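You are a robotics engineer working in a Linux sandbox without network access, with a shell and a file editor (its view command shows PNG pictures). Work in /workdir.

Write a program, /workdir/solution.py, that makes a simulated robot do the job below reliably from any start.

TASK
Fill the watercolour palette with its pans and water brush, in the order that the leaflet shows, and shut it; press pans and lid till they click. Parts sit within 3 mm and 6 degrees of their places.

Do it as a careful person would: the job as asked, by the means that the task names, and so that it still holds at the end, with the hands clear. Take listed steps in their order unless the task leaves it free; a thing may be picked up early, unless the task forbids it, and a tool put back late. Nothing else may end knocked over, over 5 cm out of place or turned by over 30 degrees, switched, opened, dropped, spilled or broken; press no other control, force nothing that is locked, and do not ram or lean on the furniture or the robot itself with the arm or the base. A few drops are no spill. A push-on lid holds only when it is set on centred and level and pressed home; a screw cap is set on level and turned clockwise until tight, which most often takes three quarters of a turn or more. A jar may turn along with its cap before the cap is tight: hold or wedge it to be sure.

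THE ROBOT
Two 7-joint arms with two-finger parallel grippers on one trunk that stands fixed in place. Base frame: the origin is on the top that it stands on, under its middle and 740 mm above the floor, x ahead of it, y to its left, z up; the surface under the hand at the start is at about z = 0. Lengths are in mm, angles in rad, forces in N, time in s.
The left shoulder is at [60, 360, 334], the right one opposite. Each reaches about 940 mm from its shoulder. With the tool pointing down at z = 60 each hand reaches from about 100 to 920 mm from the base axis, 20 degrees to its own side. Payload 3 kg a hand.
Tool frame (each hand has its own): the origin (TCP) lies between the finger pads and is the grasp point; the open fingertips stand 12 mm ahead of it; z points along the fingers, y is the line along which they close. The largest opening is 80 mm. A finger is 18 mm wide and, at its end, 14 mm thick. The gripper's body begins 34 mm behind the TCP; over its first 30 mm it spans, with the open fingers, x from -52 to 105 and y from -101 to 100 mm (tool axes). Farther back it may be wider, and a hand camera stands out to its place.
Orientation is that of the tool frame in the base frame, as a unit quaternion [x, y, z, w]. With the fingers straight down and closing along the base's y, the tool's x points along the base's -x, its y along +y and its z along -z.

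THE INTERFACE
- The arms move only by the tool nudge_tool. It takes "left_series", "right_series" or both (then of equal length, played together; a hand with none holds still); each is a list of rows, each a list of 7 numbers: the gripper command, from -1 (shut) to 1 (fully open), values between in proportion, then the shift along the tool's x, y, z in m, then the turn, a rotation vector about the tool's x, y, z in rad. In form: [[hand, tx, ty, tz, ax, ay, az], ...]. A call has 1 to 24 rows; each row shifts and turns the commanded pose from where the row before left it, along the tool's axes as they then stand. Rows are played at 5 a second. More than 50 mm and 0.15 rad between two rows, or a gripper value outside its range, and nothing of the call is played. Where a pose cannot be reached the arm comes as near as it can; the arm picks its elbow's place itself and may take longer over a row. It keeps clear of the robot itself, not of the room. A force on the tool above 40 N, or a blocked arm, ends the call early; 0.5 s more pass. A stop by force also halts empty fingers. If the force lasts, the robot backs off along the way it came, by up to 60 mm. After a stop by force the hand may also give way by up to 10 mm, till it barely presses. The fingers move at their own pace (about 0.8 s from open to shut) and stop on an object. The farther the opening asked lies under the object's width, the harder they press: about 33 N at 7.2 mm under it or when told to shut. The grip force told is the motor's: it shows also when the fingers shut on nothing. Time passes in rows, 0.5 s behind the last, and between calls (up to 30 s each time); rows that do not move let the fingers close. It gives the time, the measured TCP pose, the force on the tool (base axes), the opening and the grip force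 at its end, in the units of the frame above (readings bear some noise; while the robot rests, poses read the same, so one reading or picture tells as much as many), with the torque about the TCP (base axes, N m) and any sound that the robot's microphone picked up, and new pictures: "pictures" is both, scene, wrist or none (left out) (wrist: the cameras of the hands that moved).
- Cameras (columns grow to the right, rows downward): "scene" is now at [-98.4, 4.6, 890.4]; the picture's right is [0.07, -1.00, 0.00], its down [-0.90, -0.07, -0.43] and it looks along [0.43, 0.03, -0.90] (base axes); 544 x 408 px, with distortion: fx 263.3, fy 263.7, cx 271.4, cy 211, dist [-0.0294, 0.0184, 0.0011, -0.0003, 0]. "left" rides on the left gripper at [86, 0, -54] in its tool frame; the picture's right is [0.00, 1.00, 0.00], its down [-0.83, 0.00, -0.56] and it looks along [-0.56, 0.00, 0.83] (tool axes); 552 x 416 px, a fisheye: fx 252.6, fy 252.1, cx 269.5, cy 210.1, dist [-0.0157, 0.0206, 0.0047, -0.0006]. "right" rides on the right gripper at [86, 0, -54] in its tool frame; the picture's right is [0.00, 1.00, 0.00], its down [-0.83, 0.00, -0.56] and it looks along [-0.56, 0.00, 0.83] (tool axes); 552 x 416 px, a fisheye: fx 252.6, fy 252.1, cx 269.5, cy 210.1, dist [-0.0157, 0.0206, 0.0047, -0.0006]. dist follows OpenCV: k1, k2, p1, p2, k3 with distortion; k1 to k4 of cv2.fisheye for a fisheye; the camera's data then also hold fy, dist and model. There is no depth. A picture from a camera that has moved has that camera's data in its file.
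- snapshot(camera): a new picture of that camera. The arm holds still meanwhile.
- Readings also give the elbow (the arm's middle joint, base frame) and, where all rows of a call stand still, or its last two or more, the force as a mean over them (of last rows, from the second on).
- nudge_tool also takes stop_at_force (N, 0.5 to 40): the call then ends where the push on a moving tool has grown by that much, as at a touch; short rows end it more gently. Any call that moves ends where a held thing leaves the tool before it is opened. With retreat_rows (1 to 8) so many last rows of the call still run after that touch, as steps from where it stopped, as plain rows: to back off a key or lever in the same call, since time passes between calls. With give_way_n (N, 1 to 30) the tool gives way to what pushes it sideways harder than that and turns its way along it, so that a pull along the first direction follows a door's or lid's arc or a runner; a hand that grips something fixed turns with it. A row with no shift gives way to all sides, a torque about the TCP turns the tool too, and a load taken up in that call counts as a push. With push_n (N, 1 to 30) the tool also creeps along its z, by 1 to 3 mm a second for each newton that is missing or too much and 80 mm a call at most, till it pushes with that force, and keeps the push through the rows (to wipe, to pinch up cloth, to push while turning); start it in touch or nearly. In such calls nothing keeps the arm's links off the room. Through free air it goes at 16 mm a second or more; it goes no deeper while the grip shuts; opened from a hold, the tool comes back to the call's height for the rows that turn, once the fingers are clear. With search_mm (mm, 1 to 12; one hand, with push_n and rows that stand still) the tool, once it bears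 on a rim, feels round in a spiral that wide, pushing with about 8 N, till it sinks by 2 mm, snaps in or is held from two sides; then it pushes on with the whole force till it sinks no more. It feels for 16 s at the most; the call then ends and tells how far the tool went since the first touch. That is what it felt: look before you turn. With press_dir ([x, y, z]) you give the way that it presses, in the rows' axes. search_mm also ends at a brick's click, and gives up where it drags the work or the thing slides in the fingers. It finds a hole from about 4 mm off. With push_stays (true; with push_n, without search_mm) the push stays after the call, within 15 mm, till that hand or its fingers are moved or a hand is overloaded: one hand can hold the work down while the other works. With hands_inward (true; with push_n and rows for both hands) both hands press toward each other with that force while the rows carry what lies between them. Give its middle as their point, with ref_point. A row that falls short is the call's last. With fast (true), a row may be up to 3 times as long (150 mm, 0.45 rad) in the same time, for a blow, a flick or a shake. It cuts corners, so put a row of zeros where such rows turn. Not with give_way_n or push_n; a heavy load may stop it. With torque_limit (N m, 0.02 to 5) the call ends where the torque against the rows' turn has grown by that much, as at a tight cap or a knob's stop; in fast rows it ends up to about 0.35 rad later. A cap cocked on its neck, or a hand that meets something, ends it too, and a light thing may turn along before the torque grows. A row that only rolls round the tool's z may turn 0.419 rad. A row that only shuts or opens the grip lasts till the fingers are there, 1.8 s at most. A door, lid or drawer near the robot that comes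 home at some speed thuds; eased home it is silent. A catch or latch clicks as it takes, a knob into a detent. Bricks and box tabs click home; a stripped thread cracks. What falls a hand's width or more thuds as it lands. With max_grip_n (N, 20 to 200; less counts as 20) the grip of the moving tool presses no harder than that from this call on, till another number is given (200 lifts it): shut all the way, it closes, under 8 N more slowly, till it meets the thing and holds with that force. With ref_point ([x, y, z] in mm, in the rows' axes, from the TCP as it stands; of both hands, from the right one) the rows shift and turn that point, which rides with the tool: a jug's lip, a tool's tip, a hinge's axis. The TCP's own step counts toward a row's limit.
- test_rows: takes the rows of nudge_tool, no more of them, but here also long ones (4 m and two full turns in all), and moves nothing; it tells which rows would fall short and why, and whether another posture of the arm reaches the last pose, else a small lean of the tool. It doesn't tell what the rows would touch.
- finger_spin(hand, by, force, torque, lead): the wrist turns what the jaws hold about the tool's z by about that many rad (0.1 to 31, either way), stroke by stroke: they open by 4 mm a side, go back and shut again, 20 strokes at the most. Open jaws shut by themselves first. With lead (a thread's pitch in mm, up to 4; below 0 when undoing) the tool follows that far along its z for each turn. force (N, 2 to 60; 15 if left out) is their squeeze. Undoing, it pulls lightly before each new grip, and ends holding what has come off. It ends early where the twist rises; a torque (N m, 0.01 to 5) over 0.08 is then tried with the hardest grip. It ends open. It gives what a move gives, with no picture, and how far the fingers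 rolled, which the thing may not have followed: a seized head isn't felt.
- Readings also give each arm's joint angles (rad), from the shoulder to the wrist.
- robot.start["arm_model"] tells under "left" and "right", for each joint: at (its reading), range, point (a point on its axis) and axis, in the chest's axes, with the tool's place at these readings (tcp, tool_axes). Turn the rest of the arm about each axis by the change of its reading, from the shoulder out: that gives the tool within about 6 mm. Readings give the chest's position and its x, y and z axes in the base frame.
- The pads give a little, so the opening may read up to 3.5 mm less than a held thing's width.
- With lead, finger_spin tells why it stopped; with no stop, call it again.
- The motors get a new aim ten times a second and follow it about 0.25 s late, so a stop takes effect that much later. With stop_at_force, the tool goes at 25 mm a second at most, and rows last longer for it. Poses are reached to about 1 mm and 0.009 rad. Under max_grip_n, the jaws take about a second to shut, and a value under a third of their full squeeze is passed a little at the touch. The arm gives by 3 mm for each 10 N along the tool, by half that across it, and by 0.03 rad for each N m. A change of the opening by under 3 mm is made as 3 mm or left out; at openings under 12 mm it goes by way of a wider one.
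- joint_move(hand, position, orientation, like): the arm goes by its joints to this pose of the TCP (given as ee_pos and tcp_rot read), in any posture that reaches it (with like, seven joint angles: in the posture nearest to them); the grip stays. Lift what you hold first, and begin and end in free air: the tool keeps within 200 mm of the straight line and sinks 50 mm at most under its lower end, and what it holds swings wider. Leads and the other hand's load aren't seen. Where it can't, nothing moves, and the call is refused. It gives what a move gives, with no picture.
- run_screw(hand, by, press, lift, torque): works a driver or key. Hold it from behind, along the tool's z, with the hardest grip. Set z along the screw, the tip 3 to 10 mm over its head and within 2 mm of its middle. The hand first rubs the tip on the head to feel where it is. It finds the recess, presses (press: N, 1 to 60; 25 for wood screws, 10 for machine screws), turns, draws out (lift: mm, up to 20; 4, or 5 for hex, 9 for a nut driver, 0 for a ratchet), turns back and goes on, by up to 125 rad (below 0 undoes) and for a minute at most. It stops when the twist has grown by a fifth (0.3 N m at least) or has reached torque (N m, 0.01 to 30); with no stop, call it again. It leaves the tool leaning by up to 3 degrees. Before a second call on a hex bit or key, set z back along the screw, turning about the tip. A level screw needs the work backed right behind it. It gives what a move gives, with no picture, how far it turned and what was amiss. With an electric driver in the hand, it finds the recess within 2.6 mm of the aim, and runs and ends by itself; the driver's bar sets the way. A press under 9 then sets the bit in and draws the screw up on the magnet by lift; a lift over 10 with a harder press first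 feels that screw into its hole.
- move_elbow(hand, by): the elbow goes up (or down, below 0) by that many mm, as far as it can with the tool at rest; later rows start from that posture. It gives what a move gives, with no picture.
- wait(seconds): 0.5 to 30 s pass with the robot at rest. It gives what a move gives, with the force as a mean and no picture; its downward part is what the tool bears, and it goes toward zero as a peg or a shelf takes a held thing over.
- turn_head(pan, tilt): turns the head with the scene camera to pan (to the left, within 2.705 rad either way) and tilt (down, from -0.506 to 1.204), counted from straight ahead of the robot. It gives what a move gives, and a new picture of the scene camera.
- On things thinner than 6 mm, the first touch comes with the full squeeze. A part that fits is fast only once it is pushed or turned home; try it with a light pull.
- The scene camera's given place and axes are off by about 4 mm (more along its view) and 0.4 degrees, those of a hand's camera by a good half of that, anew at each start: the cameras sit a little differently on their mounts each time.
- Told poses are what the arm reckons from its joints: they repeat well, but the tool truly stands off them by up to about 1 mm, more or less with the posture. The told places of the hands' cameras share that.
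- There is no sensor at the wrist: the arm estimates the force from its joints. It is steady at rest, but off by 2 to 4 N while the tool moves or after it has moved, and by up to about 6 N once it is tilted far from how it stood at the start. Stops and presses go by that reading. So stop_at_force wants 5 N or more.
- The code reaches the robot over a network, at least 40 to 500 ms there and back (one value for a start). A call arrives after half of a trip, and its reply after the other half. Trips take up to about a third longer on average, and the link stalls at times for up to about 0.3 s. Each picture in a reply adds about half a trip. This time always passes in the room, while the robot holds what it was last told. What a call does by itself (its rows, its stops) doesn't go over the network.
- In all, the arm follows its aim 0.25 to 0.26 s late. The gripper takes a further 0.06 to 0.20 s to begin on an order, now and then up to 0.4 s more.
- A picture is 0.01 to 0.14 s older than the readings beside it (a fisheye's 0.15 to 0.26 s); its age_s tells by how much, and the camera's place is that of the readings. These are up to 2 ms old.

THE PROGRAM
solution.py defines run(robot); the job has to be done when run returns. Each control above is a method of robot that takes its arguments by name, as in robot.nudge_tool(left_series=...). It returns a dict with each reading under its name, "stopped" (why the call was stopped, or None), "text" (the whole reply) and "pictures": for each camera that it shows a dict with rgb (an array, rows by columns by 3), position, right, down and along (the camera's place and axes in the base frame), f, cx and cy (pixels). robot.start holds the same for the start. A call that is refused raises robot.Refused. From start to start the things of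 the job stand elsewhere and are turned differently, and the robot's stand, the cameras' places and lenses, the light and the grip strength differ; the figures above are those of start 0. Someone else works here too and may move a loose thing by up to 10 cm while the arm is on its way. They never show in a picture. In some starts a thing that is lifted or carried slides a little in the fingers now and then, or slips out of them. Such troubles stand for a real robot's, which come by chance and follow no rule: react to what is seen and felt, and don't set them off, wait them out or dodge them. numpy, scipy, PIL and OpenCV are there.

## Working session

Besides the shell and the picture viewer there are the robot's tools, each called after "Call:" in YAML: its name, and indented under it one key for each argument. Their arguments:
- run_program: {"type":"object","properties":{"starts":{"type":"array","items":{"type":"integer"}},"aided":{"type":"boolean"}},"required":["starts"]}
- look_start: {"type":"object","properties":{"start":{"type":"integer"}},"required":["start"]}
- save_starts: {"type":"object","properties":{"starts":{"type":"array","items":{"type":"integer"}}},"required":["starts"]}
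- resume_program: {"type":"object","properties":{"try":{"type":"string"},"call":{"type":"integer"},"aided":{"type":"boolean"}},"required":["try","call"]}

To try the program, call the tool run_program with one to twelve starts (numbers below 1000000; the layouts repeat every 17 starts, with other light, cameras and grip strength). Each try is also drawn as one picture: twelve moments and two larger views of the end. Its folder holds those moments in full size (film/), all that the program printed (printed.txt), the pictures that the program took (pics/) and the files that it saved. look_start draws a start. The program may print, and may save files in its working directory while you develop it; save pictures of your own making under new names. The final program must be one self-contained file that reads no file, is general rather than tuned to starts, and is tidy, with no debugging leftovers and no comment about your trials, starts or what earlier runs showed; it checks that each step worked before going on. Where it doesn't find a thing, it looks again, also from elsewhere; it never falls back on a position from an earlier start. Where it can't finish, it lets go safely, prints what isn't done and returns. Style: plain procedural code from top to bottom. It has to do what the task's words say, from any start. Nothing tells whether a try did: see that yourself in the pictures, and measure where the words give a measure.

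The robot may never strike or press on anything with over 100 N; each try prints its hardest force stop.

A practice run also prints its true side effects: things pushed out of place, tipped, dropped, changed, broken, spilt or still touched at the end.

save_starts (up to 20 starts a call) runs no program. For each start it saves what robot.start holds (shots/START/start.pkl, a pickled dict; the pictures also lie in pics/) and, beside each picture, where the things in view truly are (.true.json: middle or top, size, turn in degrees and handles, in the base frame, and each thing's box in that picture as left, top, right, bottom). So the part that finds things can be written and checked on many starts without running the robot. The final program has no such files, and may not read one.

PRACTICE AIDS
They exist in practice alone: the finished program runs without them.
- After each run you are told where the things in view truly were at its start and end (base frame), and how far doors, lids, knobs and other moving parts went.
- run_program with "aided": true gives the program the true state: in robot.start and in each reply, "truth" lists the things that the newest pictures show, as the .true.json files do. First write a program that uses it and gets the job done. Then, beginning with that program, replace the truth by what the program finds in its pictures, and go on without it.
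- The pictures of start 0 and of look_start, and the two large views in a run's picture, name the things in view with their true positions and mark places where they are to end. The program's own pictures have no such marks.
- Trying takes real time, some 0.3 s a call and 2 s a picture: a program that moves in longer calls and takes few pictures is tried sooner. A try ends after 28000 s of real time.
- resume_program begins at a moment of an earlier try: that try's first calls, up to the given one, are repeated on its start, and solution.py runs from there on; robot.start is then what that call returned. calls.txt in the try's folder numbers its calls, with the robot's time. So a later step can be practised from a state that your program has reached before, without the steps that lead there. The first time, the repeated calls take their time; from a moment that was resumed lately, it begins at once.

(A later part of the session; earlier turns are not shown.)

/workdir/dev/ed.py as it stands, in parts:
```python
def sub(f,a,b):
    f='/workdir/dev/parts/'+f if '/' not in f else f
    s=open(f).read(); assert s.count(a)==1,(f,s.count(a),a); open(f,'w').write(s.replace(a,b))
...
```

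```bash
cd /workdir/dev; cat parts/70_steps.py
```

```text
# ---------------------------------------------------------------- looking round

def missing(job):
    return [name for name, T in job.places.items() if T is None]


def survey(job):
    """Looks over the table and at the leaflet from above the near edge, and finds what shows from there."""
    use_arm(job, RIGHT, afresh=True)
    views = []
    for y in (0, 170, 340):
        if job.board is None or y > job.board[1, 3] - 300:
            travel(job, np.array([300.0, y, 220, 0, 0, 0]))
            views.append(look(job))
    if job.board is None:
        job.board = find_board(job, views)
    if job.hues is None:
        job.leaflet, job.hues, job.barrel_first = study_leaflet(job, views)
    for name, before in list(job.places.items()):
        if refit(job, views, name) and name == 'palette':
            job.places[name] = before
    return views


def study_leaflet(job, views):
    """Faces the leaflet from one place after another till two pictures agree on what it asks for."""
    views = list(views)
    for (x, tilt), y in product(((350, -0.5), (380, -0.35)), (-120, -180, -70, -150, -10, -240)):
        way = route(job, np.array([x, job.board[1, 3] + y, 180, 0, tilt, 0]))
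        if way is None:
            continue
        move(job, way)
        views.append(look(job))
        leaflet = find_leaflet(views[:3] + views[3:][-1:])
        readings = [read_leaflet(view, leaflet) for view in views] if leaflet is not None else []
        readings = [reading for reading in readings if reading is not None]
        for (hues, barrel), (other_hues, other_barrel) in zip(readings, readings[1:]):
            if barrel == other_barrel and np.abs(wrap(hues - other_hues)).max() < 0.12:
                print('leaflet', len(views), brief(leaflet), np.degrees(hues).round(), barrel)  # dev
                return find_leaflet(views), dict(zip(PANS, hues + wrap(other_hues - hues) / 2)), barrel
    raise RuntimeError('the leaflet could not be read')


def search(job, wanted, near=None):
    """Surveys the table, then goes to where the camera sees most of the places and sides not seen yet, first of
    all near the given spot, till the wanted things show."""
    views, frames, weights = job.views + survey(job), [], []
    for x, y in product(np.arange(-180, 181, 40), np.arange(-280, 281, 40)):
        outside = np.array([abs(x), abs(y)]) - BOARD[:2] / 2
        frames.append(job.board @ frame((x, y, 9)))
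        weights.append(1 if outside.max() < 30 else 0.2)
        for yaw in np.arange(4) * np.pi / 2:
            frames.append(job.board @ frame((x, y, 9), turn([0, 0, yaw]) @ turn([0, np.pi / 2, 0])))
            fell_off = 0 < outside.max() < 30 and (outside > 0) * np.sign([x, y]) @ [np.cos(yaw), np.sin(yaw)] > 0.5
            weights.append(2 if fell_off else 0.1 * (outside.max() < 30))
    frames, weights = np.array(frames), np.array(weights)
    if near is not None:
        weights *= 1 + 30 * np.exp(-((frames[:, :2, 3] - near) ** 2).sum(axis=1) / 70 ** 2)
    for view in views:
        weights[paint_area(view, frames) > 150] *= 0.05
    lookouts = []
    for x, y, yaw in product(np.arange(-200, 161, 60), np.arange(-300, 301, 75), np.arange(8) * np.pi / 4):
        tool = frame(apply(job.board, (x, y, 125)), turn([0, 0, yaw]) @ DOWN)
        if room(job, tool, hand_points(OPEN)) > 15:
            view = dict(moved_view(job.view, tool @ np.linalg.inv(job.view['tool'])), tool=tool, opening=OPEN)
            lookouts += [(arm, tool, paint_area(view, frames) > 150)
                         for arm in (RIGHT, LEFT) if strain(arm, tool) < 0.3]
    for _ in range(30):
        if not set(wanted) & set(missing(job)):
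            return
        gains = [weights[seen].sum() * (1 if arm is job.arm else 0.6) for arm, _, seen in lookouts]
        arm, tool, seen = lookouts.pop(int(np.argmax(gains)))
        use_arm(job, arm)
        job.opening = OPEN
        way = route(job, pose_for(arm, tool))
        print('lookout', arm.hand, np.round(pose_for(arm, tool), 1), round(max(gains), 1), way is not None)  # dev
        if way is not None:
            move(job, way)
            weights[seen] *= 0.15
            views.append(look(job))
            for name in missing(job):
                refit(job, views[-1 if name in PANS else -3:], name)
            for name in [name for name in missing(job) if name in PANS and name in wanted][:1]:
                job.places[name] = find_bare_pan(job, views, name)


# ---------------------------------------------------------------- handling things

def approach(job, name):
    """Chooses arm and grip, and brings the open hand over the thing. Returns the grip."""
    def alike(a, b):
        return b is not None and np.abs((a - b) / [3, 3, 9, 0.05, 0.05, 0.05]).max() < 1

    plans = pick_plans(job, name)
    while plans:
        _, arm, pose, opening, grip, home = min(plans, key=lambda plan: plan[0] + 0.5 * (plan[1] is not job.arm))
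        use_arm(job, arm)
        job.opening = opening
        if not route(job, backed(pose, 65), [pose]):
            plans = [plan for plan in plans if plan[1] is not arm or not alike(pose, plan[2])]
        elif home is not None and not can_reach_home(job, home):
            plans = [plan for plan in plans if plan[1] is not arm or not alike(home, plan[5])]
        else:
            print('plan', name, arm.hand, round(_, 2), np.round(pose, 2), opening, None if home is None else np.round(home, 2))  # dev
            if name == 'lid' and home is not None:
                travel(job, lifted(home, 30))
                if not refit(job, [look(job)], 'palette'):
                    raise RuntimeError('the palette has been moved')
            job.tried.append(tool_frame(pose)[:3, 1])
            travel(job, backed(pose, 65))
            return grip
    raise RuntimeError(f'there is no way to take {name}')


def can_reach_home(job, pose, then=()):
    """Whether the arm reaches a pose at the palette, with some room to spare towards its feet, and can go on."""
    return route(job, lifted(pose, 30), [pose, pose - [3, 0, 0, 0, 0, 0], *then]) is not None


def pick_up(job, name):
    """Takes a thing and lifts it. False if it no longer lay as it had been seen, and nothing was touched.
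    A pan that turns its paint away may not show on the white table: once found a second time, it is felt for."""
    grip, views = approach(job, name), []
    roll = np.linalg.inv(job.places[name]) @ tool_frame(job.pose) @ frame((0, 0, 65)) @ grip
    for back in (25, 0):
        before = job.places[name]
        views.append(look(job))
        unmoved = refit(job, views, name)
        job.views = (job.views[-3:] if unmoved else []) + views[-1:]
        if unmoved and len(job.views) > len(views):
            unmoved = refit(job, job.views, name)
        averted = name in PANS and paint_area(views[-1], before[None])[0] < 60
        if averted and job.places[name] is None and len(job.tried) > 1:
            job.places[name] = before
        elif not unmoved:
            return False
        tool = job.places[name] @ roll @ np.linalg.inv(grip)
        pose = pose_for(job.arm, tool)
        if (np.abs(pose[3:] - job.pose[3:]).max() > 0.3 or strain(job.arm, tool) == np.inf
                or room(job, tool, hand_points(job.opening), obstacles(job, name)) < 0.5):
            return False
        aim(job, backed(pose, back), **({} if back else {'stop_at_force': 12}))
    job.views = []
    set_fingers(job, 0)
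    if width(job) < 0.7 * SIZES[name].min():
        raise RuntimeError(f'the fingers missed {name}')
    job.held, job.source, job.clicked = name, job.places[name] @ roll, False
    job.grip = np.linalg.inv(measured(job)) @ job.source
    job.grip[1, 3] = 0
    squared = abs(grip[1, 0]) > 0.99 and abs(width(job) + 1 - SIZES[name][0]) < 1.5
    if squared:
        job.grip[:3, :3] = turn(np.cross(job.grip[:3, 0] * np.sign(job.grip[1, 0]), [0, 1, 0])) @ job.grip[:3, :3]
    job.sure = name == 'brush' or squared and lies_square(job, name)
    print('   held', name, width(job), job.sure, brief(np.linalg.inv(job.grip)))  # dev
    job.places[name] = None
    lift_hand(job)
    return True


def lift_hand(job, height=TRAVEL_HEIGHT):
    move(job, [lifted(job.pose, 8), raised(lifted(job.pose, 8), loaded_points(job), height)])


def let_go(job, slack=9):
    """Opens the fingers a little where they are, and lifts the hand clear."""
    job.held = None
    set_fingers(job, min(OPEN, width(job) + slack))
    lift_hand(job, TRAVEL_HEIGHT + 15)


def put_down(job):
    """Sets the held thing down where it can be taken afresh. A spot where it meets something stays barred."""
    name = job.held
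    for pose in ways_down(job):
        way = route(job, raised(pose, loaded_points(job)), [pose])
        if way is not None:
            print('down', name, np.round(pose, 2))  # dev
            move(job, way)
            job.barred.append(apply(tool_frame(pose), job.grip[:3, 3]))
            move(job, [lifted(pose, 9)], stop_at_force=15)
            job.barred.pop()
            with suppress(RuntimeError):
                aim(job, pose, stop_at_force=8)
            T = measured(job) @ job.grip
            let_go(job)
            axis = 2 if T[2, 2] > 0.7 else np.abs(T[2, :3]).argmax()
            job.places[name] = frame(T[:3, 3], turn(-tilt_to(T[:3, axis] * np.sign(T[2, axis]))) @ T[:3, :3])
            refit(job, [look(job)], name)
            return
    raise RuntimeError(f'there is no place to set {name} down')


def watch(job, height=None):
    """Measures the palette and the held thing in one picture. Like the thing, its home is taken to lie on its
    line of sight at the height that is known, so that the camera's errors cancel."""
    view, home = look(job), frame(HOMES[job.held])
    fit_grip(job, view, height)
    if job.held != 'lid':
        if not refit(job, [view], 'palette'):
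            raise RuntimeError('the palette has been moved')
        seen = job.places['palette'] @ home
        seen = along_sight(seen, view['eye'], PALETTE_Z + home[2, 3] - seen[2, 3])
        job.places['palette'] = seen @ np.linalg.inv(home)


def press(job):
    """Pushes down, a third harder each time, till something clicks or the force is firm; then eases off.
    The hand gives way to the side meanwhile, so as not to drag the palette."""
    start, first = job.pose, force(job)
    with suppress(RuntimeError):
        for _ in range(16):
            if job.clicked or force(job)[2] > 28:
                break
            depth = max(1.2, (measured(job)[2, 3] - job.pose[2]) / 3)
            move(job, [job.pose + np.r_[0.12 * (force(job) - first)[:2], -depth, 0, 0, 0]])
            print('   press', job.reading[job.arm.hand + '_ee_pos'], force(job), job.clicked)  # dev
        move(job, [0.3 * job.pose + 0.7 * np.r_[start[:2], measured(job)[2, 3], start[3:]]])


def sink_in(job, seat):
    """Lowers the pan, and feels about till it sinks past the rim of its well."""
    name = job.held
    offsets = [(0, 0, 0), (0, 0, 0), (0, 1, 0), (0, -1, 0), (0.8, 0, 0), (-0.8, 0, 0), (0, 0, 0.012), (0, 0, -0.012),
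               (0, 2, 0), (0, -2, 0), *product((1.1, -1.1), (1.1, -1.1), (0,))]
    for x, y, yaw in offsets:
        pose = home_pose(job, job.arm, name, job.grip, seat @ level(x, y, 0, yaw))
        for gap in (RIM + 3.5, RIM + 1.8, RIM - 3.3):
            aim(job, lifted(pose, gap))
        gap = measured(job)[2, 3] - pose[2]
        print('   sink', (x, y, yaw), np.round(pose_for(job.arm, measured(job)) - pose, 3), job.reading[job.arm.hand + '_force'])  # dev
        if job.clicked or gap < RIM - 1.1:
            return
        watch(job, PALETTE_Z + HOMES[name][2] + RIM)
        move(job, [lifted(job.pose, gap - RIM + 9)])
        if not fits_well(name, job.grip):
            break
    raise RuntimeError(f'{name} did not sink into its well')


def hook_on(job, seat):
    """Lowers the lid aslant, with one corner beyond the palette's. Its end wall, and then its side wall, each
    nudge the palette into line before the opposite wall comes down."""
    ways = []
    for x, y in product((1, -1), repeat=2):
        corner = LID / 2 * [x, y, -1]
        steps = (((2.5, 3.2, 11), 1, 1), ((2.5, 3.2, 1), 1, 1), ((2.5, -2, 1), 1, 1), ((2.5, -2.4, 2), 0, 1),
                 ((-1.9, -2.2, 2), 0, 1), ((-2.2, -2, 2), 0, 0))
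        slants = [frame(corner + np.multiply(shift, (x, y, 1)), turn([-0.045 * y * pitch, 0.11 * x * roll, 0]))
                  for shift, pitch, roll in steps]
        ways.append([home_pose(job, job.arm, 'lid', job.grip, seat @ T @ frame(-corner)) for T in slants])
    for way in sorted(ways, key=lambda way: max(strain(job.arm, tool_frame(pose)) for pose in way)):
        if reaches(job, way):
            for pose in way[:1] + way:
                aim(job, pose)
                print('   hook', np.round(pose - way[-1], 2), np.round(pose_for(job.arm, measured(job)) - pose, 3), force(job))  # dev
            job.places['palette'][:2, 3] = (measured(job) @ job.grip)[:2, 3]
            return
    raise RuntimeError('the arm cannot set the lid on')


def take_home(job):
    """Carries the held thing to the palette and leaves it there. False if this grip or arm won't do."""
    name = job.held
    if not (job.sure and ways_home(job, job.arm, name, job.grip)):
        return False
    fit_grip(job, look(job))
    for _, pose, seat in ways_home(job, job.arm, name, job.grip):
        way = route(job, raised(pose, loaded_points(job)), [pose])
        if way is not None:
            break
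    else:
        return False
    move(job, way)
    for gap in {'brush': (12, 2, 0), 'lid': (21, 15)}.get(name, (10, 7)):
        watch(job)
        if not fits_well(name, job.grip):
            return False
        aim(job, lifted(home_pose(job, job.arm, name, job.grip, seat), gap), stop_at_force=15)
    if name != 'brush':
        (hook_on if name == 'lid' else sink_in)(job, seat)
        press(job)
    let_go(job, 7 if name == 'brush' else 9)
    job.places[name] = job.places['palette'] @ level(*HOMES[name], heading(seat))
    return True


def misfit(job, name):
    """A thing's frame in that of its home."""
    return np.linalg.inv(job.places['palette'] @ frame(HOMES[name])) @ job.places[name]


def lies_home(job, name):
    """Whether a thing lies over its place. The brush may still have to be drawn along its trough."""
    T = misfit(job, name)
    along = T[0, 0] * (1 if job.barrel_first else -1) if name == 'brush' else abs(T[0, 0])
    return (np.abs(T[:3, 3]) < (3, 25 if name == 'brush' else 3, 5.5)).all() and along > 0.997 and T[2, 2] > 0.97


def inspect(job, name, lookout):
    """Looks whether a thing lies over its place. A lid that has clicked has the palette under it. A pan that has
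    clicked lies as low as its home, though one picture tells little of its height."""
    job.opening = OPEN
    travel(job, lookout)
    views = [look(job)]
    if not ((name == 'lid' or refit(job, views, 'palette')) and refit(job, views, name)):
        return False
    if job.clicked and name == 'lid':
        job.places['palette'][:2, 3] = job.places[name][:2, 3]
    elif job.clicked and name in PANS:
        job.places[name] = along_sight(job.places[name], job.view['eye'], -misfit(job, name)[2, 3])
    return lies_home(job, name)


def tips_on(job, name, tilt, yaw):
    """The tool's frame, so turned to the palette, in which the shut fingertips touch the top of a thing at home."""
    top = HOMES[name] + SIZES[name] * UP / 2
    seen = job.places['palette'] @ frame(top, turn([*tilt, 0]) @ turn([0, 0, yaw]) @ DOWN)
    fingers = hand_points(0) @ seen[:3, :3].T
    tips = fingers[fingers[:, 2] < fingers[:, 2].min() + 0.5].mean(axis=0)
    return frame(-tips) @ along_sight(seen, job.view['eye'], PALETTE_Z + top[2] - seen[2, 3])


def touch(job, name, tilts, yaws, depth, step):
    """Aims the shut fingertips so far below the top of a thing at home, with the hand as upright as lets the arm
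    go on by the step. Tells how far above that top they come to stand."""
    def cost(arm, tool):
        pose = pose_for(arm, tool)
        return arm is not job.arm, 10 * np.hypot(*pose[3:5]) + abs(pose[5] - job.pose[5])

    tools = [tips_on(job, name, tilt, yaw) for tilt, yaw in product(tilts, yaws)]
    boxes = obstacles(job, name, 'palette')
    for arm, tool in sorted(product((RIGHT, LEFT), tools), key=lambda option: cost(*option)):
        if strain(arm, tool) < 0.7 and room(job, tool, hand_points(0), boxes) > (5 if name == 'brush' else 1.6):
            use_arm(job, arm)
            job.opening, pose = 0, pose_for(arm, tool)
            if can_reach_home(job, lifted(pose, -depth), [pose + np.r_[step - depth * UP, 0, 0, 0]]):
                break
    else:
        raise RuntimeError(f'the fingertips cannot reach {name}')
    set_fingers(job, 0)
    travel(job, lifted(pose, 25))
    aim(job, lifted(pose, 9))
    with suppress(RuntimeError):
        aim(job, lifted(pose, -depth), stop_at_force=15)
    print('   fingertips', arm.hand, np.round(pose, 2), measured(job)[2, 3] - pose[2], force(job))  # dev
    return measured(job)[2, 3] - pose[2]


def draw_brush(job, distance):
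    """Draws the brush along its trough, under a light push of the fingertips' edge."""
    step = distance * job.places['palette'][:3, 1]
    touch(job, 'brush', product((0,), (0.3, -0.3, 0.6, -0.6)), (0, np.pi), 2.2, step)
    move(job, [job.pose + np.r_[step, 0, 0, 0]])
    lift_hand(job)


def centre_brush(job, lookout):
    """Brings the brush to the middle of its trough. True once it lies there."""
    for leeway in (1.8, 1.8, 2.2, 2.6, 2.8):
        stray = misfit(job, 'brush')[1, 3]
        if abs(stray) < leeway:
            return True
        draw_brush(job, -stray)
        if not inspect(job, 'brush', lookout):
            break
    return False


def settle(job, name):
    """Looks whether a thing lies in its place, at the lid from so far back that both its ends show. A pan or the
    lid that has not clicked is pressed with the fingertips, and is home if it then clicks or lies at full depth."""
    for _, arm, pose in sorted(best_ways_home(job, name), key=lambda way: way[1] is not job.arm):
        use_arm(job, arm)
        job.opening = OPEN
        back = tool_frame(pose)[:3, :3] @ [75, 0, -65] + [15, 0, 0] if name == 'lid' else 35 * UP
        lookout = pose + np.r_[back, 0, 0, 0]
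        if route(job, lookout):
            break
    else:
        raise RuntimeError(f'the hand cannot reach the place of {name}')
    if not inspect(job, name, lookout):
        return False
    print('   sits', name, brief(misfit(job, name)))  # dev
    if name == 'brush':
        return centre_brush(job, lookout)
    if job.clicked:
        return True
    tilts = np.vstack([tilt * np.eye(2) for tilt in np.arange(-0.8, 0.9, 0.2)])
    gap = touch(job, name, tilts, np.arange(4) * np.pi / 2, 1.5, -10 * UP)
    if gap < 2.8:
        press(job)
    lift_hand(job)
    return job.clicked or abs(gap) < 1


def lower(job):
    """Lowers the held thing where it is, till it touches."""
    move(job, [lifted(job.pose, -apply(measured(job), loaded_points(job))[:, 2].min())], stop_at_force=8)


def recover(job):
    """After a mishap: sets down what the hand still holds, unless that has clicked home, and lifts the hand."""
    for step in (lift_hand, put_down, put_down, lower):
        with suppress(RuntimeError):
            if job.held and not job.clicked:
                step(job)
    with suppress(RuntimeError):
        let_go(job)


def bring_home(job, name):
    """Takes one thing to its place, by way of the board where it needs another grip or arm."""
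    job.tried, job.barred, job.regrips, job.clicked, unsettled = [], [], 0, False, False
    for _ in range(24):
        thing = name
        try:
            if {name, 'palette'} & set(missing(job)):
                search(job, [name, 'palette'], job.pose[:2])
            if {name, 'palette'} & set(missing(job)):
                break
            if lies_home(job, name) and not unsettled:
                unsettled = not settle(job, name)
                if unsettled:
                    continue
                del job.places[name]
                job.done.append(name)
                print('DONE', name, job.reading['t'])  # dev
                return
            thing, unsettled = hindrance(job, name) or name, False
            if pick_up(job, thing) and (thing != name or not take_home(job)):
                put_down(job)
                job.tried, job.regrips = [], job.regrips + 1
        except (RuntimeError, job.robot.Refused) as trouble:
            print(f'{thing}: {trouble}; looking again')
            recover(job)
            job.places[thing] = job.places[name] = None
    raise RuntimeError(f'{name} could not be brought home')


# ---------------------------------------------------------------- the job

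def run(robot):
    job = SimpleNamespace(robot=robot, reading=robot.start, arm=RIGHT, opening=OPEN, mounts={}, drift=np.zeros(3),
                          clicked=False, leaflet=None, board=None, hues=None, rests=[], held=None, done=[],
                          places=dict.fromkeys(['palette', 'lid', 'brush', *PANS]))
    try:
        take_over(job, RIGHT)
        move(job, [np.r_[350, job.pose[1:]]])
        take_over(job, LEFT)
        search(job, list(job.places))
        if job.places['brush'] is not None:
            job.rests = [(job.places['brush'] @ frame((0, y, -9.5)), REST) for y in (REST_Y, -REST_Y)]
        for name in ORDER:
            bring_home(job, name)
    except (RuntimeError, robot.Refused) as trouble:
        print(f'Stopped: {trouble}')
    with suppress(RuntimeError, robot.Refused):
        if job.held:
            recover(job)
        lift_hand(job, 2 * TRAVEL_HEIGHT)
    left = [name for name in ORDER if name not in job.done]
    print('Not done: ' + ', '.join(left) if left else 'The palette is filled and shut.')
```

```bash
cd /workdir/dev; cp -r parts parts_v052; python - <<'E'
from ed import *
sub('70_steps.py',"""    return (np.abs(T[:3, 3]) < (3, 25 if name == 'brush' else 3, 5.5)).all() and along > 0.997 and T[2, 2] > 0.97""",
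"""    leeway = (3, {'brush': 25, 'lid': 5}.get(name, 3), 5.5)
    return (np.abs(T[:3, 3]) < leeway).all() and along > 0.997 and T[2, 2] > 0.97""")
E
./build.sh; cat build.sh; python -c "import ast;ast.parse(open('/workdir/solution.py').read())"; wc -l /workdir/solution.py; grep -n "truth" /workdir/solution.py
```

```text
1628 ../solution.py
#!/bin/bash
cd /workdir/dev
if [ "$1" = final ]; then cat parts/*.py | grep -v '# dev$' > ../solution.py; else cat parts/*.py brief.py rec.py > ../solution.py; fi
python -m py_compile ../solution.py; wc -l ../solution.py
1628 /workdir/solution.py
```

```bash
cd /workdir/dev; cat parts/00_head.py parts/10_geo.py parts/20_cam.py parts/30_models.py
```

```text
"""Fills a pocket watercolour palette in the order of its leaflet, lays the brush in and shuts the lid.

Lengths are in mm and angles in rad. A thing's frame has its origin in its middle, z up, and x along the
line on which the fingers close when they set it in place. A hand's pose is [x, y, z, tilt about x, tilt
about y, yaw], with all angles zero when the fingers point down and close along the base's y. A grip is
the frame of a held thing in the tool's frame. A step that goes wrong raises RuntimeError.
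"""
from contextlib import suppress
from functools import lru_cache, partial
from itertools import islice, product
from types import SimpleNamespace

import cv2
import numpy as np
from scipy.optimize import minimize
from scipy.spatial.transform import Rotation

UP = np.array([0.0, 0.0, 1.0])
DOWN = np.diag([-1.0, 1.0, -1.0])

# The parts of the kit, and where they sit in the palette.
PAN, PAINT = np.array([30.0, 19.0, 12.0]), np.array([13.68, 8.2, 5.7])
BRUSH, COLLAR = np.array([12.0, 166.0, 12.0]), (-34.8, -17.3)
REST, REST_Y = np.array([26.0, 10.0, 17.0]), 38.0
LID, BOARD = np.array([60.0, 188.0, 20.0]), np.array([250.0, 460.0, 6.0])
PALETTE, PALETTE_Z = np.array([60.0, 188.0, 10.0]), 11.0
PALETTE_STEPS = (((27.0, 91.0), 5.0), ((28.8, 93.7), 1.8), ((28.2, 93.7), -5.0))
WELL, WELL_X, WELL_YS, RIM = (30.7, 19.7), 7.8, 25.0 * np.arange(3, -4, -1), 4.0
TROUGH, TROUGH_X = (13.0, 171.6), -17.0
PANS = [f'pan {k + 1}' for k in range(len(WELL_YS))]
ORDER = PANS + ['brush', 'lid']
SIZES = {**dict.fromkeys(PANS, PAN), 'brush': BRUSH, 'lid': LID, 'palette': PALETTE}
HOMES = {**{name: (WELL_X, y, 7.0) for name, y in zip(PANS, WELL_YS)}, 'brush': (TROUGH_X, 0, 7.0), 'lid': (0, 0, 8.0)}

# Weights for red, green and blue that bring out the parts' colours.
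GOLD, SLATE = np.array([0.74, 0.21, -0.95]), np.array([-0.9, 0.0, 0.9])
TEAL, GREY = np.array([-1.0, 0.4, 0.6]), np.ones(3) / 3

# Each arm has the middle of its yaw's range, a lane (x, least y, greatest y) along which it turns freely,
# and a posture in which it is parked.
RIGHT = SimpleNamespace(hand='right', side=-1, yaw=0.785, lane=(330, -150, 340), posture=[0.7, 0, 0, 1.9, 0, 1.2, 0.7])
LEFT = SimpleNamespace(hand='left', side=1, yaw=-0.785, lane=(385, -100, 800),
                       posture=[0, -0.5, -1.05, 2.55, -0.55, 0.95, -0.75])
SHOULDER, FOOT_RADIUS = np.array([60.0, 360.0, 334.0]), 99.0
UPPER_ARM, FOREARM, WRIST_OFFSET, HAND_LENGTH = 326.6, 392.8, 88.0, 207.0
PAD = (8.75, 9.8, -5.0, 9.8)
CAMERA_PLACE, CAMERA_AXES = (86.0, 0.0, -54.0), np.array([[0, 1, 0], [-0.8269, 0, -0.5623], [-0.5623, 0, 0.8269]])
OPEN, TRAVEL_HEIGHT, LEANS = 80.0, 40.0, np.radians(np.arange(-22.5, 53, 7.5))


# ---------------------------------------------------------------- geometry

def turn(vector):
    return Rotation.from_rotvec(vector).as_matrix()


def frame(place=(0, 0, 0), axes=np.eye(3)):
    T = np.eye(4)
    T[:3, :3], T[:3, 3] = axes, place
    return T


def apply(T, points):
    return np.asarray(points, float) @ T[:3, :3].T + T[:3, 3]


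def heading(T):
    return np.arctan2(T[1, 0], T[0, 0])


def level(x, y, z, yaw):
    return frame((x, y, z), turn([0, 0, yaw]))


def wrap(angle, near=0.0):
    return near + (angle - near + np.pi) % (2 * np.pi) - np.pi


def angle_between(a, b):
    return np.arctan2(np.linalg.norm(np.cross(a, b)), np.dot(a, b))


def tilt_to(up):
    """The shortest turn that takes the vertical to the given direction."""
    axis = np.array([-up[1], up[0], 0.0])
    return axis * angle_between(up, UP) / max(np.linalg.norm(axis), 1e-9)


def corners(size):
    return np.array(list(product((-0.5, 0.5), repeat=3))) * size


def box_distance(points, T, size):
    d = np.abs(apply(np.linalg.inv(T), points)) - np.asarray(size) / 2
    return np.linalg.norm(np.maximum(d, 0), axis=-1) + np.minimum(d.max(axis=-1), 0)


def crosses(eye, points, low, high):
    """Which sight lines from the eye to the points pass through the box."""
    d = points - eye + 1e-9
    a, b = (np.asarray(low) - eye) / d, (np.asarray(high) - eye) / d
    enter, leave = np.minimum(a, b).max(axis=-1), np.maximum(a, b).min(axis=-1)
    return (enter < leave) & (enter < 1) & (leave > 0)


def hand_boxes(opening):
    """Fingers, body and camera as (low, high) corners in the tool frame."""
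    h = opening / 2
    return [((-9, h, -8), (9, h + 14, 12)), ((-9, -h - 14, -8), (9, -h, 12)),
            ((-11, h + 4, -34), (11, h + 27, -8)), ((-11, -h - 27, -34), (11, -h - 4, -8)),
            ((-26, -92, -115), (26, 92, -34)), ((-10, -103, -115), (0, 103, -34)), ((-52, -16, -82), (-26, 16, -42)),
            ((-65, -65, -220), (65, 65, -115)), ((26, -15, -90), (110, 15, -44))]


# ---------------------------------------------------------------- pictures

def develop(picture, opening):
    """A picture with its white balanced, and with the frame and opening of the hand that took it."""
    view = dict(picture, opening=opening, eye=np.asarray(picture['position'], float))
    view['axes'] = np.array([picture['right'], picture['down'], picture['along']], float)
    axes = Rotation.from_matrix(view['axes'].T @ CAMERA_AXES).as_matrix()
    view['tool'] = frame(view['eye'] - axes @ CAMERA_PLACE, axes)
    rgb = picture['rgb'].astype(np.float32)
    lit = rgb[::4, ::4].reshape(-1, 3)
    lit = lit[(lit.min(axis=1) > 25) & (lit.max(axis=1) < 250)]
    tint = lit / lit.mean(axis=1, keepdims=True)
    white = np.ones(3)
    for reach in (0.35, 0.2, 0.12):
        near = np.abs(tint / white - 1).max(axis=1) < reach
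        white = np.median(tint[near], axis=0) if near.any() else white
    view['rgb'] = cv2.GaussianBlur(rgb / white.astype(np.float32), (0, 0), 0.6)
    return view


def moved_view(view, T):
    return dict(view, eye=apply(T, view['eye']), axes=view['axes'] @ T[:3, :3].T)


def project(view, points):
    x, y, z = np.moveaxis((points - view['eye']) @ view['axes'].T, -1, 0)
    r = np.hypot(x, y) + 1e-9
    t = np.arctan2(r, z)
    s = t * np.polyval([*view['dist'][3::-1], 1], t * t) / r
    return np.stack([view['cx'] + view['f'] * x * s, view['cy'] + view['fy'] * y * s], axis=-1)


def sight_lines(view, pixels):
    K = np.array([[view['f'], 0, view['cx']], [0, view['fy'], view['cy']], [0, 0, 1.0]])
    flat = cv2.fisheye.undistortPoints(np.asarray(pixels, float).reshape(-1, 1, 2), K,
                                       np.array(view['dist'][:4], float)).reshape(-1, 2)
    d = np.c_[flat, np.ones(len(flat))] @ view['axes']
    return d / np.linalg.norm(d, axis=1, keepdims=True)


def on_height(view, pixels, z):
    d = sight_lines(view, pixels)
    return view['eye'] + d * ((z - view['eye'][2]) / np.minimum(d[:, 2:], -0.02))


def visible(view, points, blockers=(), margin=2.0):
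    """Which points are in the picture and behind neither the hand nor a blocker."""
    rows, columns = view['rgb'].shape[:2]
    u, v = np.moveaxis(project(view, points), -1, 0)
    seen = (np.hypot(u - columns / 2, v - rows / 2) < 0.48 * columns) & (v > 3) & (v < rows - 4)
    back = np.linalg.inv(view['tool'])
    eye, local = apply(back, view['eye']), apply(back, points)
    for low, high in hand_boxes(view['opening'])[:6] if margin is not None else ():
        seen &= ~crosses(eye, local, np.subtract(low, margin), np.add(high, margin))
    for T, size in blockers:
        back, half = np.linalg.inv(T), np.asarray(size) / 2 + 0.5
        seen &= ~crosses(apply(back, view['eye']), apply(back, points), -half, half)
    return seen


def sample(image, pixels):
    p = pixels.astype(np.float32).reshape(-1, pixels.shape[-2], 2)
    out = cv2.remap(image, p[..., 0], p[..., 1], cv2.INTER_LINEAR, borderMode=cv2.BORDER_REPLICATE)
    return out.reshape(pixels.shape[:-1] + image.shape[2:])


def plane_grid(T, xs, ys):
    X, Y = np.meshgrid(xs, ys, indexing='ij')
    return apply(T, np.stack([X, Y, np.zeros_like(X)], axis=-1))


def rectify(view, grid):
    return sample(view['rgb'], project(view, grid)), visible(view, grid)


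def chroma(rgb):
    """Colour without brightness, as a complex number: its angle is the hue, its size the saturation."""
    r, g, b = np.moveaxis(np.asarray(rgb, np.float32), -1, 0)
    return (r - (g + b) / 2 + 0.866j * (g - b)) / (np.maximum(np.maximum(r, g), b) + 4)


def channel(hue):
    """Weights for red, green and blue that respond to this hue and not to grey."""
    return np.cos(hue - np.array([0, 2, 4]) * np.pi / 3)


# ---------------------------------------------------------------- fitting outlines

def edge(a, b, outward, weights, step=2.0):
    """Samples of a straight edge across which the weighted colour falls in the outward direction."""
    a, b = np.asarray(a, float), np.asarray(b, float)
    length = np.linalg.norm(b - a)
    n = max(2, int(length / step))
    points = a + np.outer((np.arange(n) + 0.5) / n, b - a)
    return np.c_[points, np.tile(np.r_[(b - a) / length, outward, weights], (n, 1))]


def find_edges(view, T, samples, reach, blockers, margin):
    """For each visible sample: its point, where its edge lies in the picture, the normal there, the
    pixels per mm and the contrast."""
    samples = samples[visible(view, apply(T, samples[:, :3]), blockers, margin)]
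    if not len(samples):
        return None
    points = apply(T, samples[:, :3])
    pixel = project(view, points)
    along = project(view, points + samples[:, 3:6] @ T[:3, :3].T * 0.1) - pixel
    along /= np.linalg.norm(along, axis=1, keepdims=True) + 1e-9
    normal = along[:, ::-1] * [1, -1]
    outward = project(view, points + samples[:, 6:9] @ T[:3, :3].T * 0.1) - pixel
    normal *= np.sign((normal * outward).sum(axis=1, keepdims=True))
    scale = view['f'] / np.linalg.norm(points - view['eye'], axis=1)
    window = np.maximum(reach * scale, 1.5)
    offsets = np.arange(-int(2 * window.max()) - 3, int(2 * window.max()) + 4) * 0.5
    line = pixel[:, None] + offsets[:, None] * normal[:, None]
    rgb = sum(sample(view['rgb'], line + s * along[:, None]) for s in (-1, 0, 1)) / 3
    profile = (rgb * samples[:, None, 9:12]).sum(axis=2)
    fall, offsets = profile[:, :-2] - profile[:, 2:], offsets[1:-1]
    peak = (fall[:, 1:-1] >= fall[:, :-2]) & (fall[:, 1:-1] > fall[:, 2:])
    nearness = np.clip(1 - 0.6 * (offsets[1:-1] / window[:, None]) ** 2, 0, 1)
    merit = fall[:, 1:-1] * peak * nearness
    i, k = np.arange(len(points)), merit.argmax(axis=1) + 1
    a, b, c = fall[i, k - 1], fall[i, k], fall[i, k + 1]
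    offset = offsets[k] + 0.25 * np.clip((c - a) / np.maximum(2 * b - a - c, 1e-6), -1, 1)
    contrast = np.where(merit.max(axis=1) > 0, b, 0) / (rgb[i, k + 1].max(axis=1) + 8)
    return samples[:, :3], pixel + offset[:, None] * normal, normal, scale, contrast


def shifted(T, change, axes):
    return frame(T[:3, 3] + axes @ change[:3], turn(axes @ change[3:]) @ T[:3, :3])


def fit_outline(views, guess, model, spread, reaches, faint=0.06, blockers=(), axes=np.eye(3), margin=2.0):
    """Moves a thing's frame till its edges lie on those in the pictures. model gives the edges as seen from
    a place in the thing's frame; spread is how far the guess is trusted along and about the axes.
    Returns the frame, and the share and number of the visible samples that found their edge."""
    change, spread, hits = np.zeros(6), np.asarray(spread, float), np.zeros(0)
    steps = np.diag([0.05] * 3 + [0.001] * 3)
    for reach in reaches:
        T = shifted(guess, change, axes)
        found = [(v, find_edges(v, T, model(apply(np.linalg.inv(T), v['eye'])), reach, blockers, margin))
                 for v in views]
        found = [(v, e) for v, e in found if e is not None]
        if not found:
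            return guess, 0.0, 0

        def misses(c):
            moved = shifted(guess, c, axes)
            return np.concatenate([((project(v, apply(moved, e[0])) - e[1]) * e[2]).sum(axis=1) for v, e in found])

        scale, contrast = (np.concatenate([e[k] for _, e in found]) for k in (3, 4))
        noise = np.hypot(0.35, 0.15 * scale)
        clear = np.clip(contrast / faint - 0.5, 0, 1)
        miss = misses(change)
        J = np.stack([(misses(change + s) - miss) / s.sum() for s in steps], axis=1)
        step = np.zeros(6)
        for width in (0.6, 0.4, 0.25, 0.15):
            weight = clear / noise ** 2 / (1 + ((miss + J @ step) / np.maximum(width * reach * scale, noise)) ** 2) / 4
            step = -np.linalg.solve(J.T @ (J * weight[:, None]) + np.diag(spread ** -2),
                                    J.T @ (weight * miss) + change / spread ** 2)
        change = change + step
        hits = (np.abs(miss + J @ step) < 2.2 * noise) & (clear > 0.5)
    return shifted(guess, change, axes), hits.mean(), int(hits.sum())


def pad_edges(opening):
    dark, h = -np.ones(3) / 3, opening / 2
    return np.vstack([edge(np.multiply(a, (1, s, 1)), np.multiply(b, (1, s, 1)), np.multiply(out, (1, s, 1)), dark, 1.0)
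                      for s in (1, -1) for a, b, out in (
                          ((PAD[0], h + PAD[1], PAD[2] + 2), (PAD[0], h + PAD[1], PAD[3] - 1), (0, 1, 0)),
                          ((PAD[0] - 1, h + PAD[1], PAD[2]), (2 - PAD[0], h + PAD[1], PAD[2]), (0, 1, 0)),
                          ((PAD[0], h + 2, PAD[3]), (PAD[0], h + PAD[1] - 1, PAD[3]), (0, 0, 1)),
                          ((-PAD[0], h + 3, PAD[2]), (-PAD[0], h + PAD[1] - 1, PAD[2]), (0, 0, -1)))])


def mount_error(view):
    """The camera's shift on the hand, from where the open finger pads show. None if they are unclear."""
    tool = view['tool']
    edges, along, right = pad_edges(view['opening']), view['axes'][2], view['axes'][0]
    fits = [fit_outline([view], frame(tool[:3, 3] + a * along + b * right, tool[:3, :3]), lambda eye: edges,
                        [5, 5, 5, 0.003, 0.003, 0.003], (4, 2.5, 1.5, 1), faint=0.1, axes=tool[:3, :3], margin=None)
            for a, b in ((0, 0), (5, 0), (-5, 0), (2, 3), (2, -3))]
    seen, share, _ = max(fits, key=lambda fit: fit[1])
    return apply(np.linalg.inv(seen), tool[:3, 3]) if share > 0.75 else None


def palette_edges(eye, done, hues):
    """The gold borders of the empty wells and trough, the palette's outline, and the paint in the filled wells,
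    as far as the things in the palette do not hide them."""
    filled = [name for name in done if name in PANS]
    pockets = [(WELL_X, y, WELL) for y in WELL_YS[len(filled):]] + [(TROUGH_X, 0, TROUGH)] * ('brush' not in done)
    samples = [rectangle(PAINT, channel(hues[name]), 2.5) + np.r_[HOMES[name], np.zeros(9)] for name in filled]
    for axis, sign in product((0, 1), (1, -1)):
        out, run = sign * np.eye(3)[axis], np.eye(3)[1 - axis]
        for x, y, size in pockets:
            middle = np.array([x, y, PALETTE[2] / 2]) - out * size[axis] / 2
            if (eye - middle) @ out > 0.1 * eye[2]:
                middle[2] -= 3.4
            half = run * (size[1 - axis] / 2 - 1.5)
            samples.append(edge(middle - half, middle + half, out, GOLD))
        middle = max((out * half[axis] + UP * z for half, z in PALETTE_STEPS),
                     key=lambda p: (p - eye) @ out / (eye[2] - p[2]))
        half = run * (PALETTE[1 - axis] / 2 - 7)
        samples.append(edge(middle - half, middle + half, out, GOLD, 3.0))
    samples = np.vstack(samples)
    for name in done:
        half = SIZES[name] / 2 + [0.5, 0.5, -0.5]
        samples = samples[~crosses(eye, samples[:, :3], HOMES[name] - half, HOMES[name] + half)]
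    return samples


def rectangle(half, weights, step=1.5):
    x, y, z = half
    return np.vstack([edge((s * x, 1.5 - y, z), (s * x, y - 1.5, z), (s, 0, 0), weights, step) for s in (1, -1)]
                     + [edge((1.5 - x, s * y, z), (x - 1.5, s * y, z), (0, s, 0), weights, step) for s in (1, -1)])


def pan_edges(eye, hue, up):
    """The border of the paint, and of a pan that isn't upright the white, tapering face that lies up."""
    facing = eye[2] - PAINT[2] > (0.3 if up[2] < 0.5 else 0.1) * np.linalg.norm(eye)
    samples = [rectangle(PAINT, channel(hue))[:None if facing else 0]]
    if up[2] < 0.5:
        axis = np.abs(up).argmax()
        face = rectangle(np.roll(PAN / 2, 2 - axis) * [1, 1, np.sign(up[axis])], GREY)
        face = np.hstack([np.roll(part, axis - 2, axis=1) for part in np.hsplit(face, 4)])
        face[:, :2] *= 0.97 + 0.004 * face[:, 2:3]
        samples.append(face)
    return np.vstack(samples)


def held_pan_edges(eye, hue):
    """The long edges of the paint, of which the rim hides the near one; its ends lie in shadow."""
    near = np.sign(eye[1])
    return np.vstack([edge((-10, side * PAINT[1], z), (10, side * PAINT[1], z), (0, side, 0), channel(hue), 1.0)
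                      for side, z in ((near, PAN[2] / 2), (-near, PAINT[2]))])


def lid_edges(eye):
    """The lid's top, and the foot of the walls that face the camera, which are darker than the rest. An end that
    is seen at a grazing angle is left out."""
    samples = []
    for axis, sign in product((0, 1), (1, -1)):
        out, run = sign * np.eye(3)[axis], np.eye(3)[1 - axis] * (LID[1 - axis] / 2 - 4)
        facing = eye @ out - LID[axis] / 2 > 0.1 * eye[2]
        for z, weights in ((1, GREY), (-1, -GREY)) if facing else ((1, SLATE),):
            middle = (out + z * UP) * LID / 2
            if not axis or angle_between(eye - middle, UP) < 1.2:
                samples.append(edge(middle - run, middle + run, out, weights, 1.2 if axis else 2.5))
    return np.vstack(samples)


def brush_edges(eye):
    """The barrel, which lies towards +y, the collar and the cap."""
    y, r, end = np.array([0, 1.0, 0]), BRUSH[0] / 2, BRUSH[1] / 2
    front = eye * [1, 0, 1] / np.hypot(eye[0], eye[2])
    side = np.cross(y, front)
    samples = [edge(s * r * side + a * y, s * r * side + b * y, s * side, weights, 2.5)
               for s in (1, -1) for a, b, weights in ((COLLAR[1] + 2, end - 6, TEAL), (-66, COLLAR[0] - 2, GREY))]
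    for at, lift, out, weights in ((COLLAR[1], r, -1, TEAL), (COLLAR[0], r, 1, GREY),
                                   (-end, 4.2 * np.sign(eye[1] + end), -1, GREY),
                                   (end - 0.8, 3.5 * np.sign(end - eye[1]), 1, TEAL)):
        middle = at * y + lift * front
        samples.append(edge(middle - 2.2 * side, middle + 2.2 * side, out * y, weights, 0.5))
    return np.vstack(samples)
```

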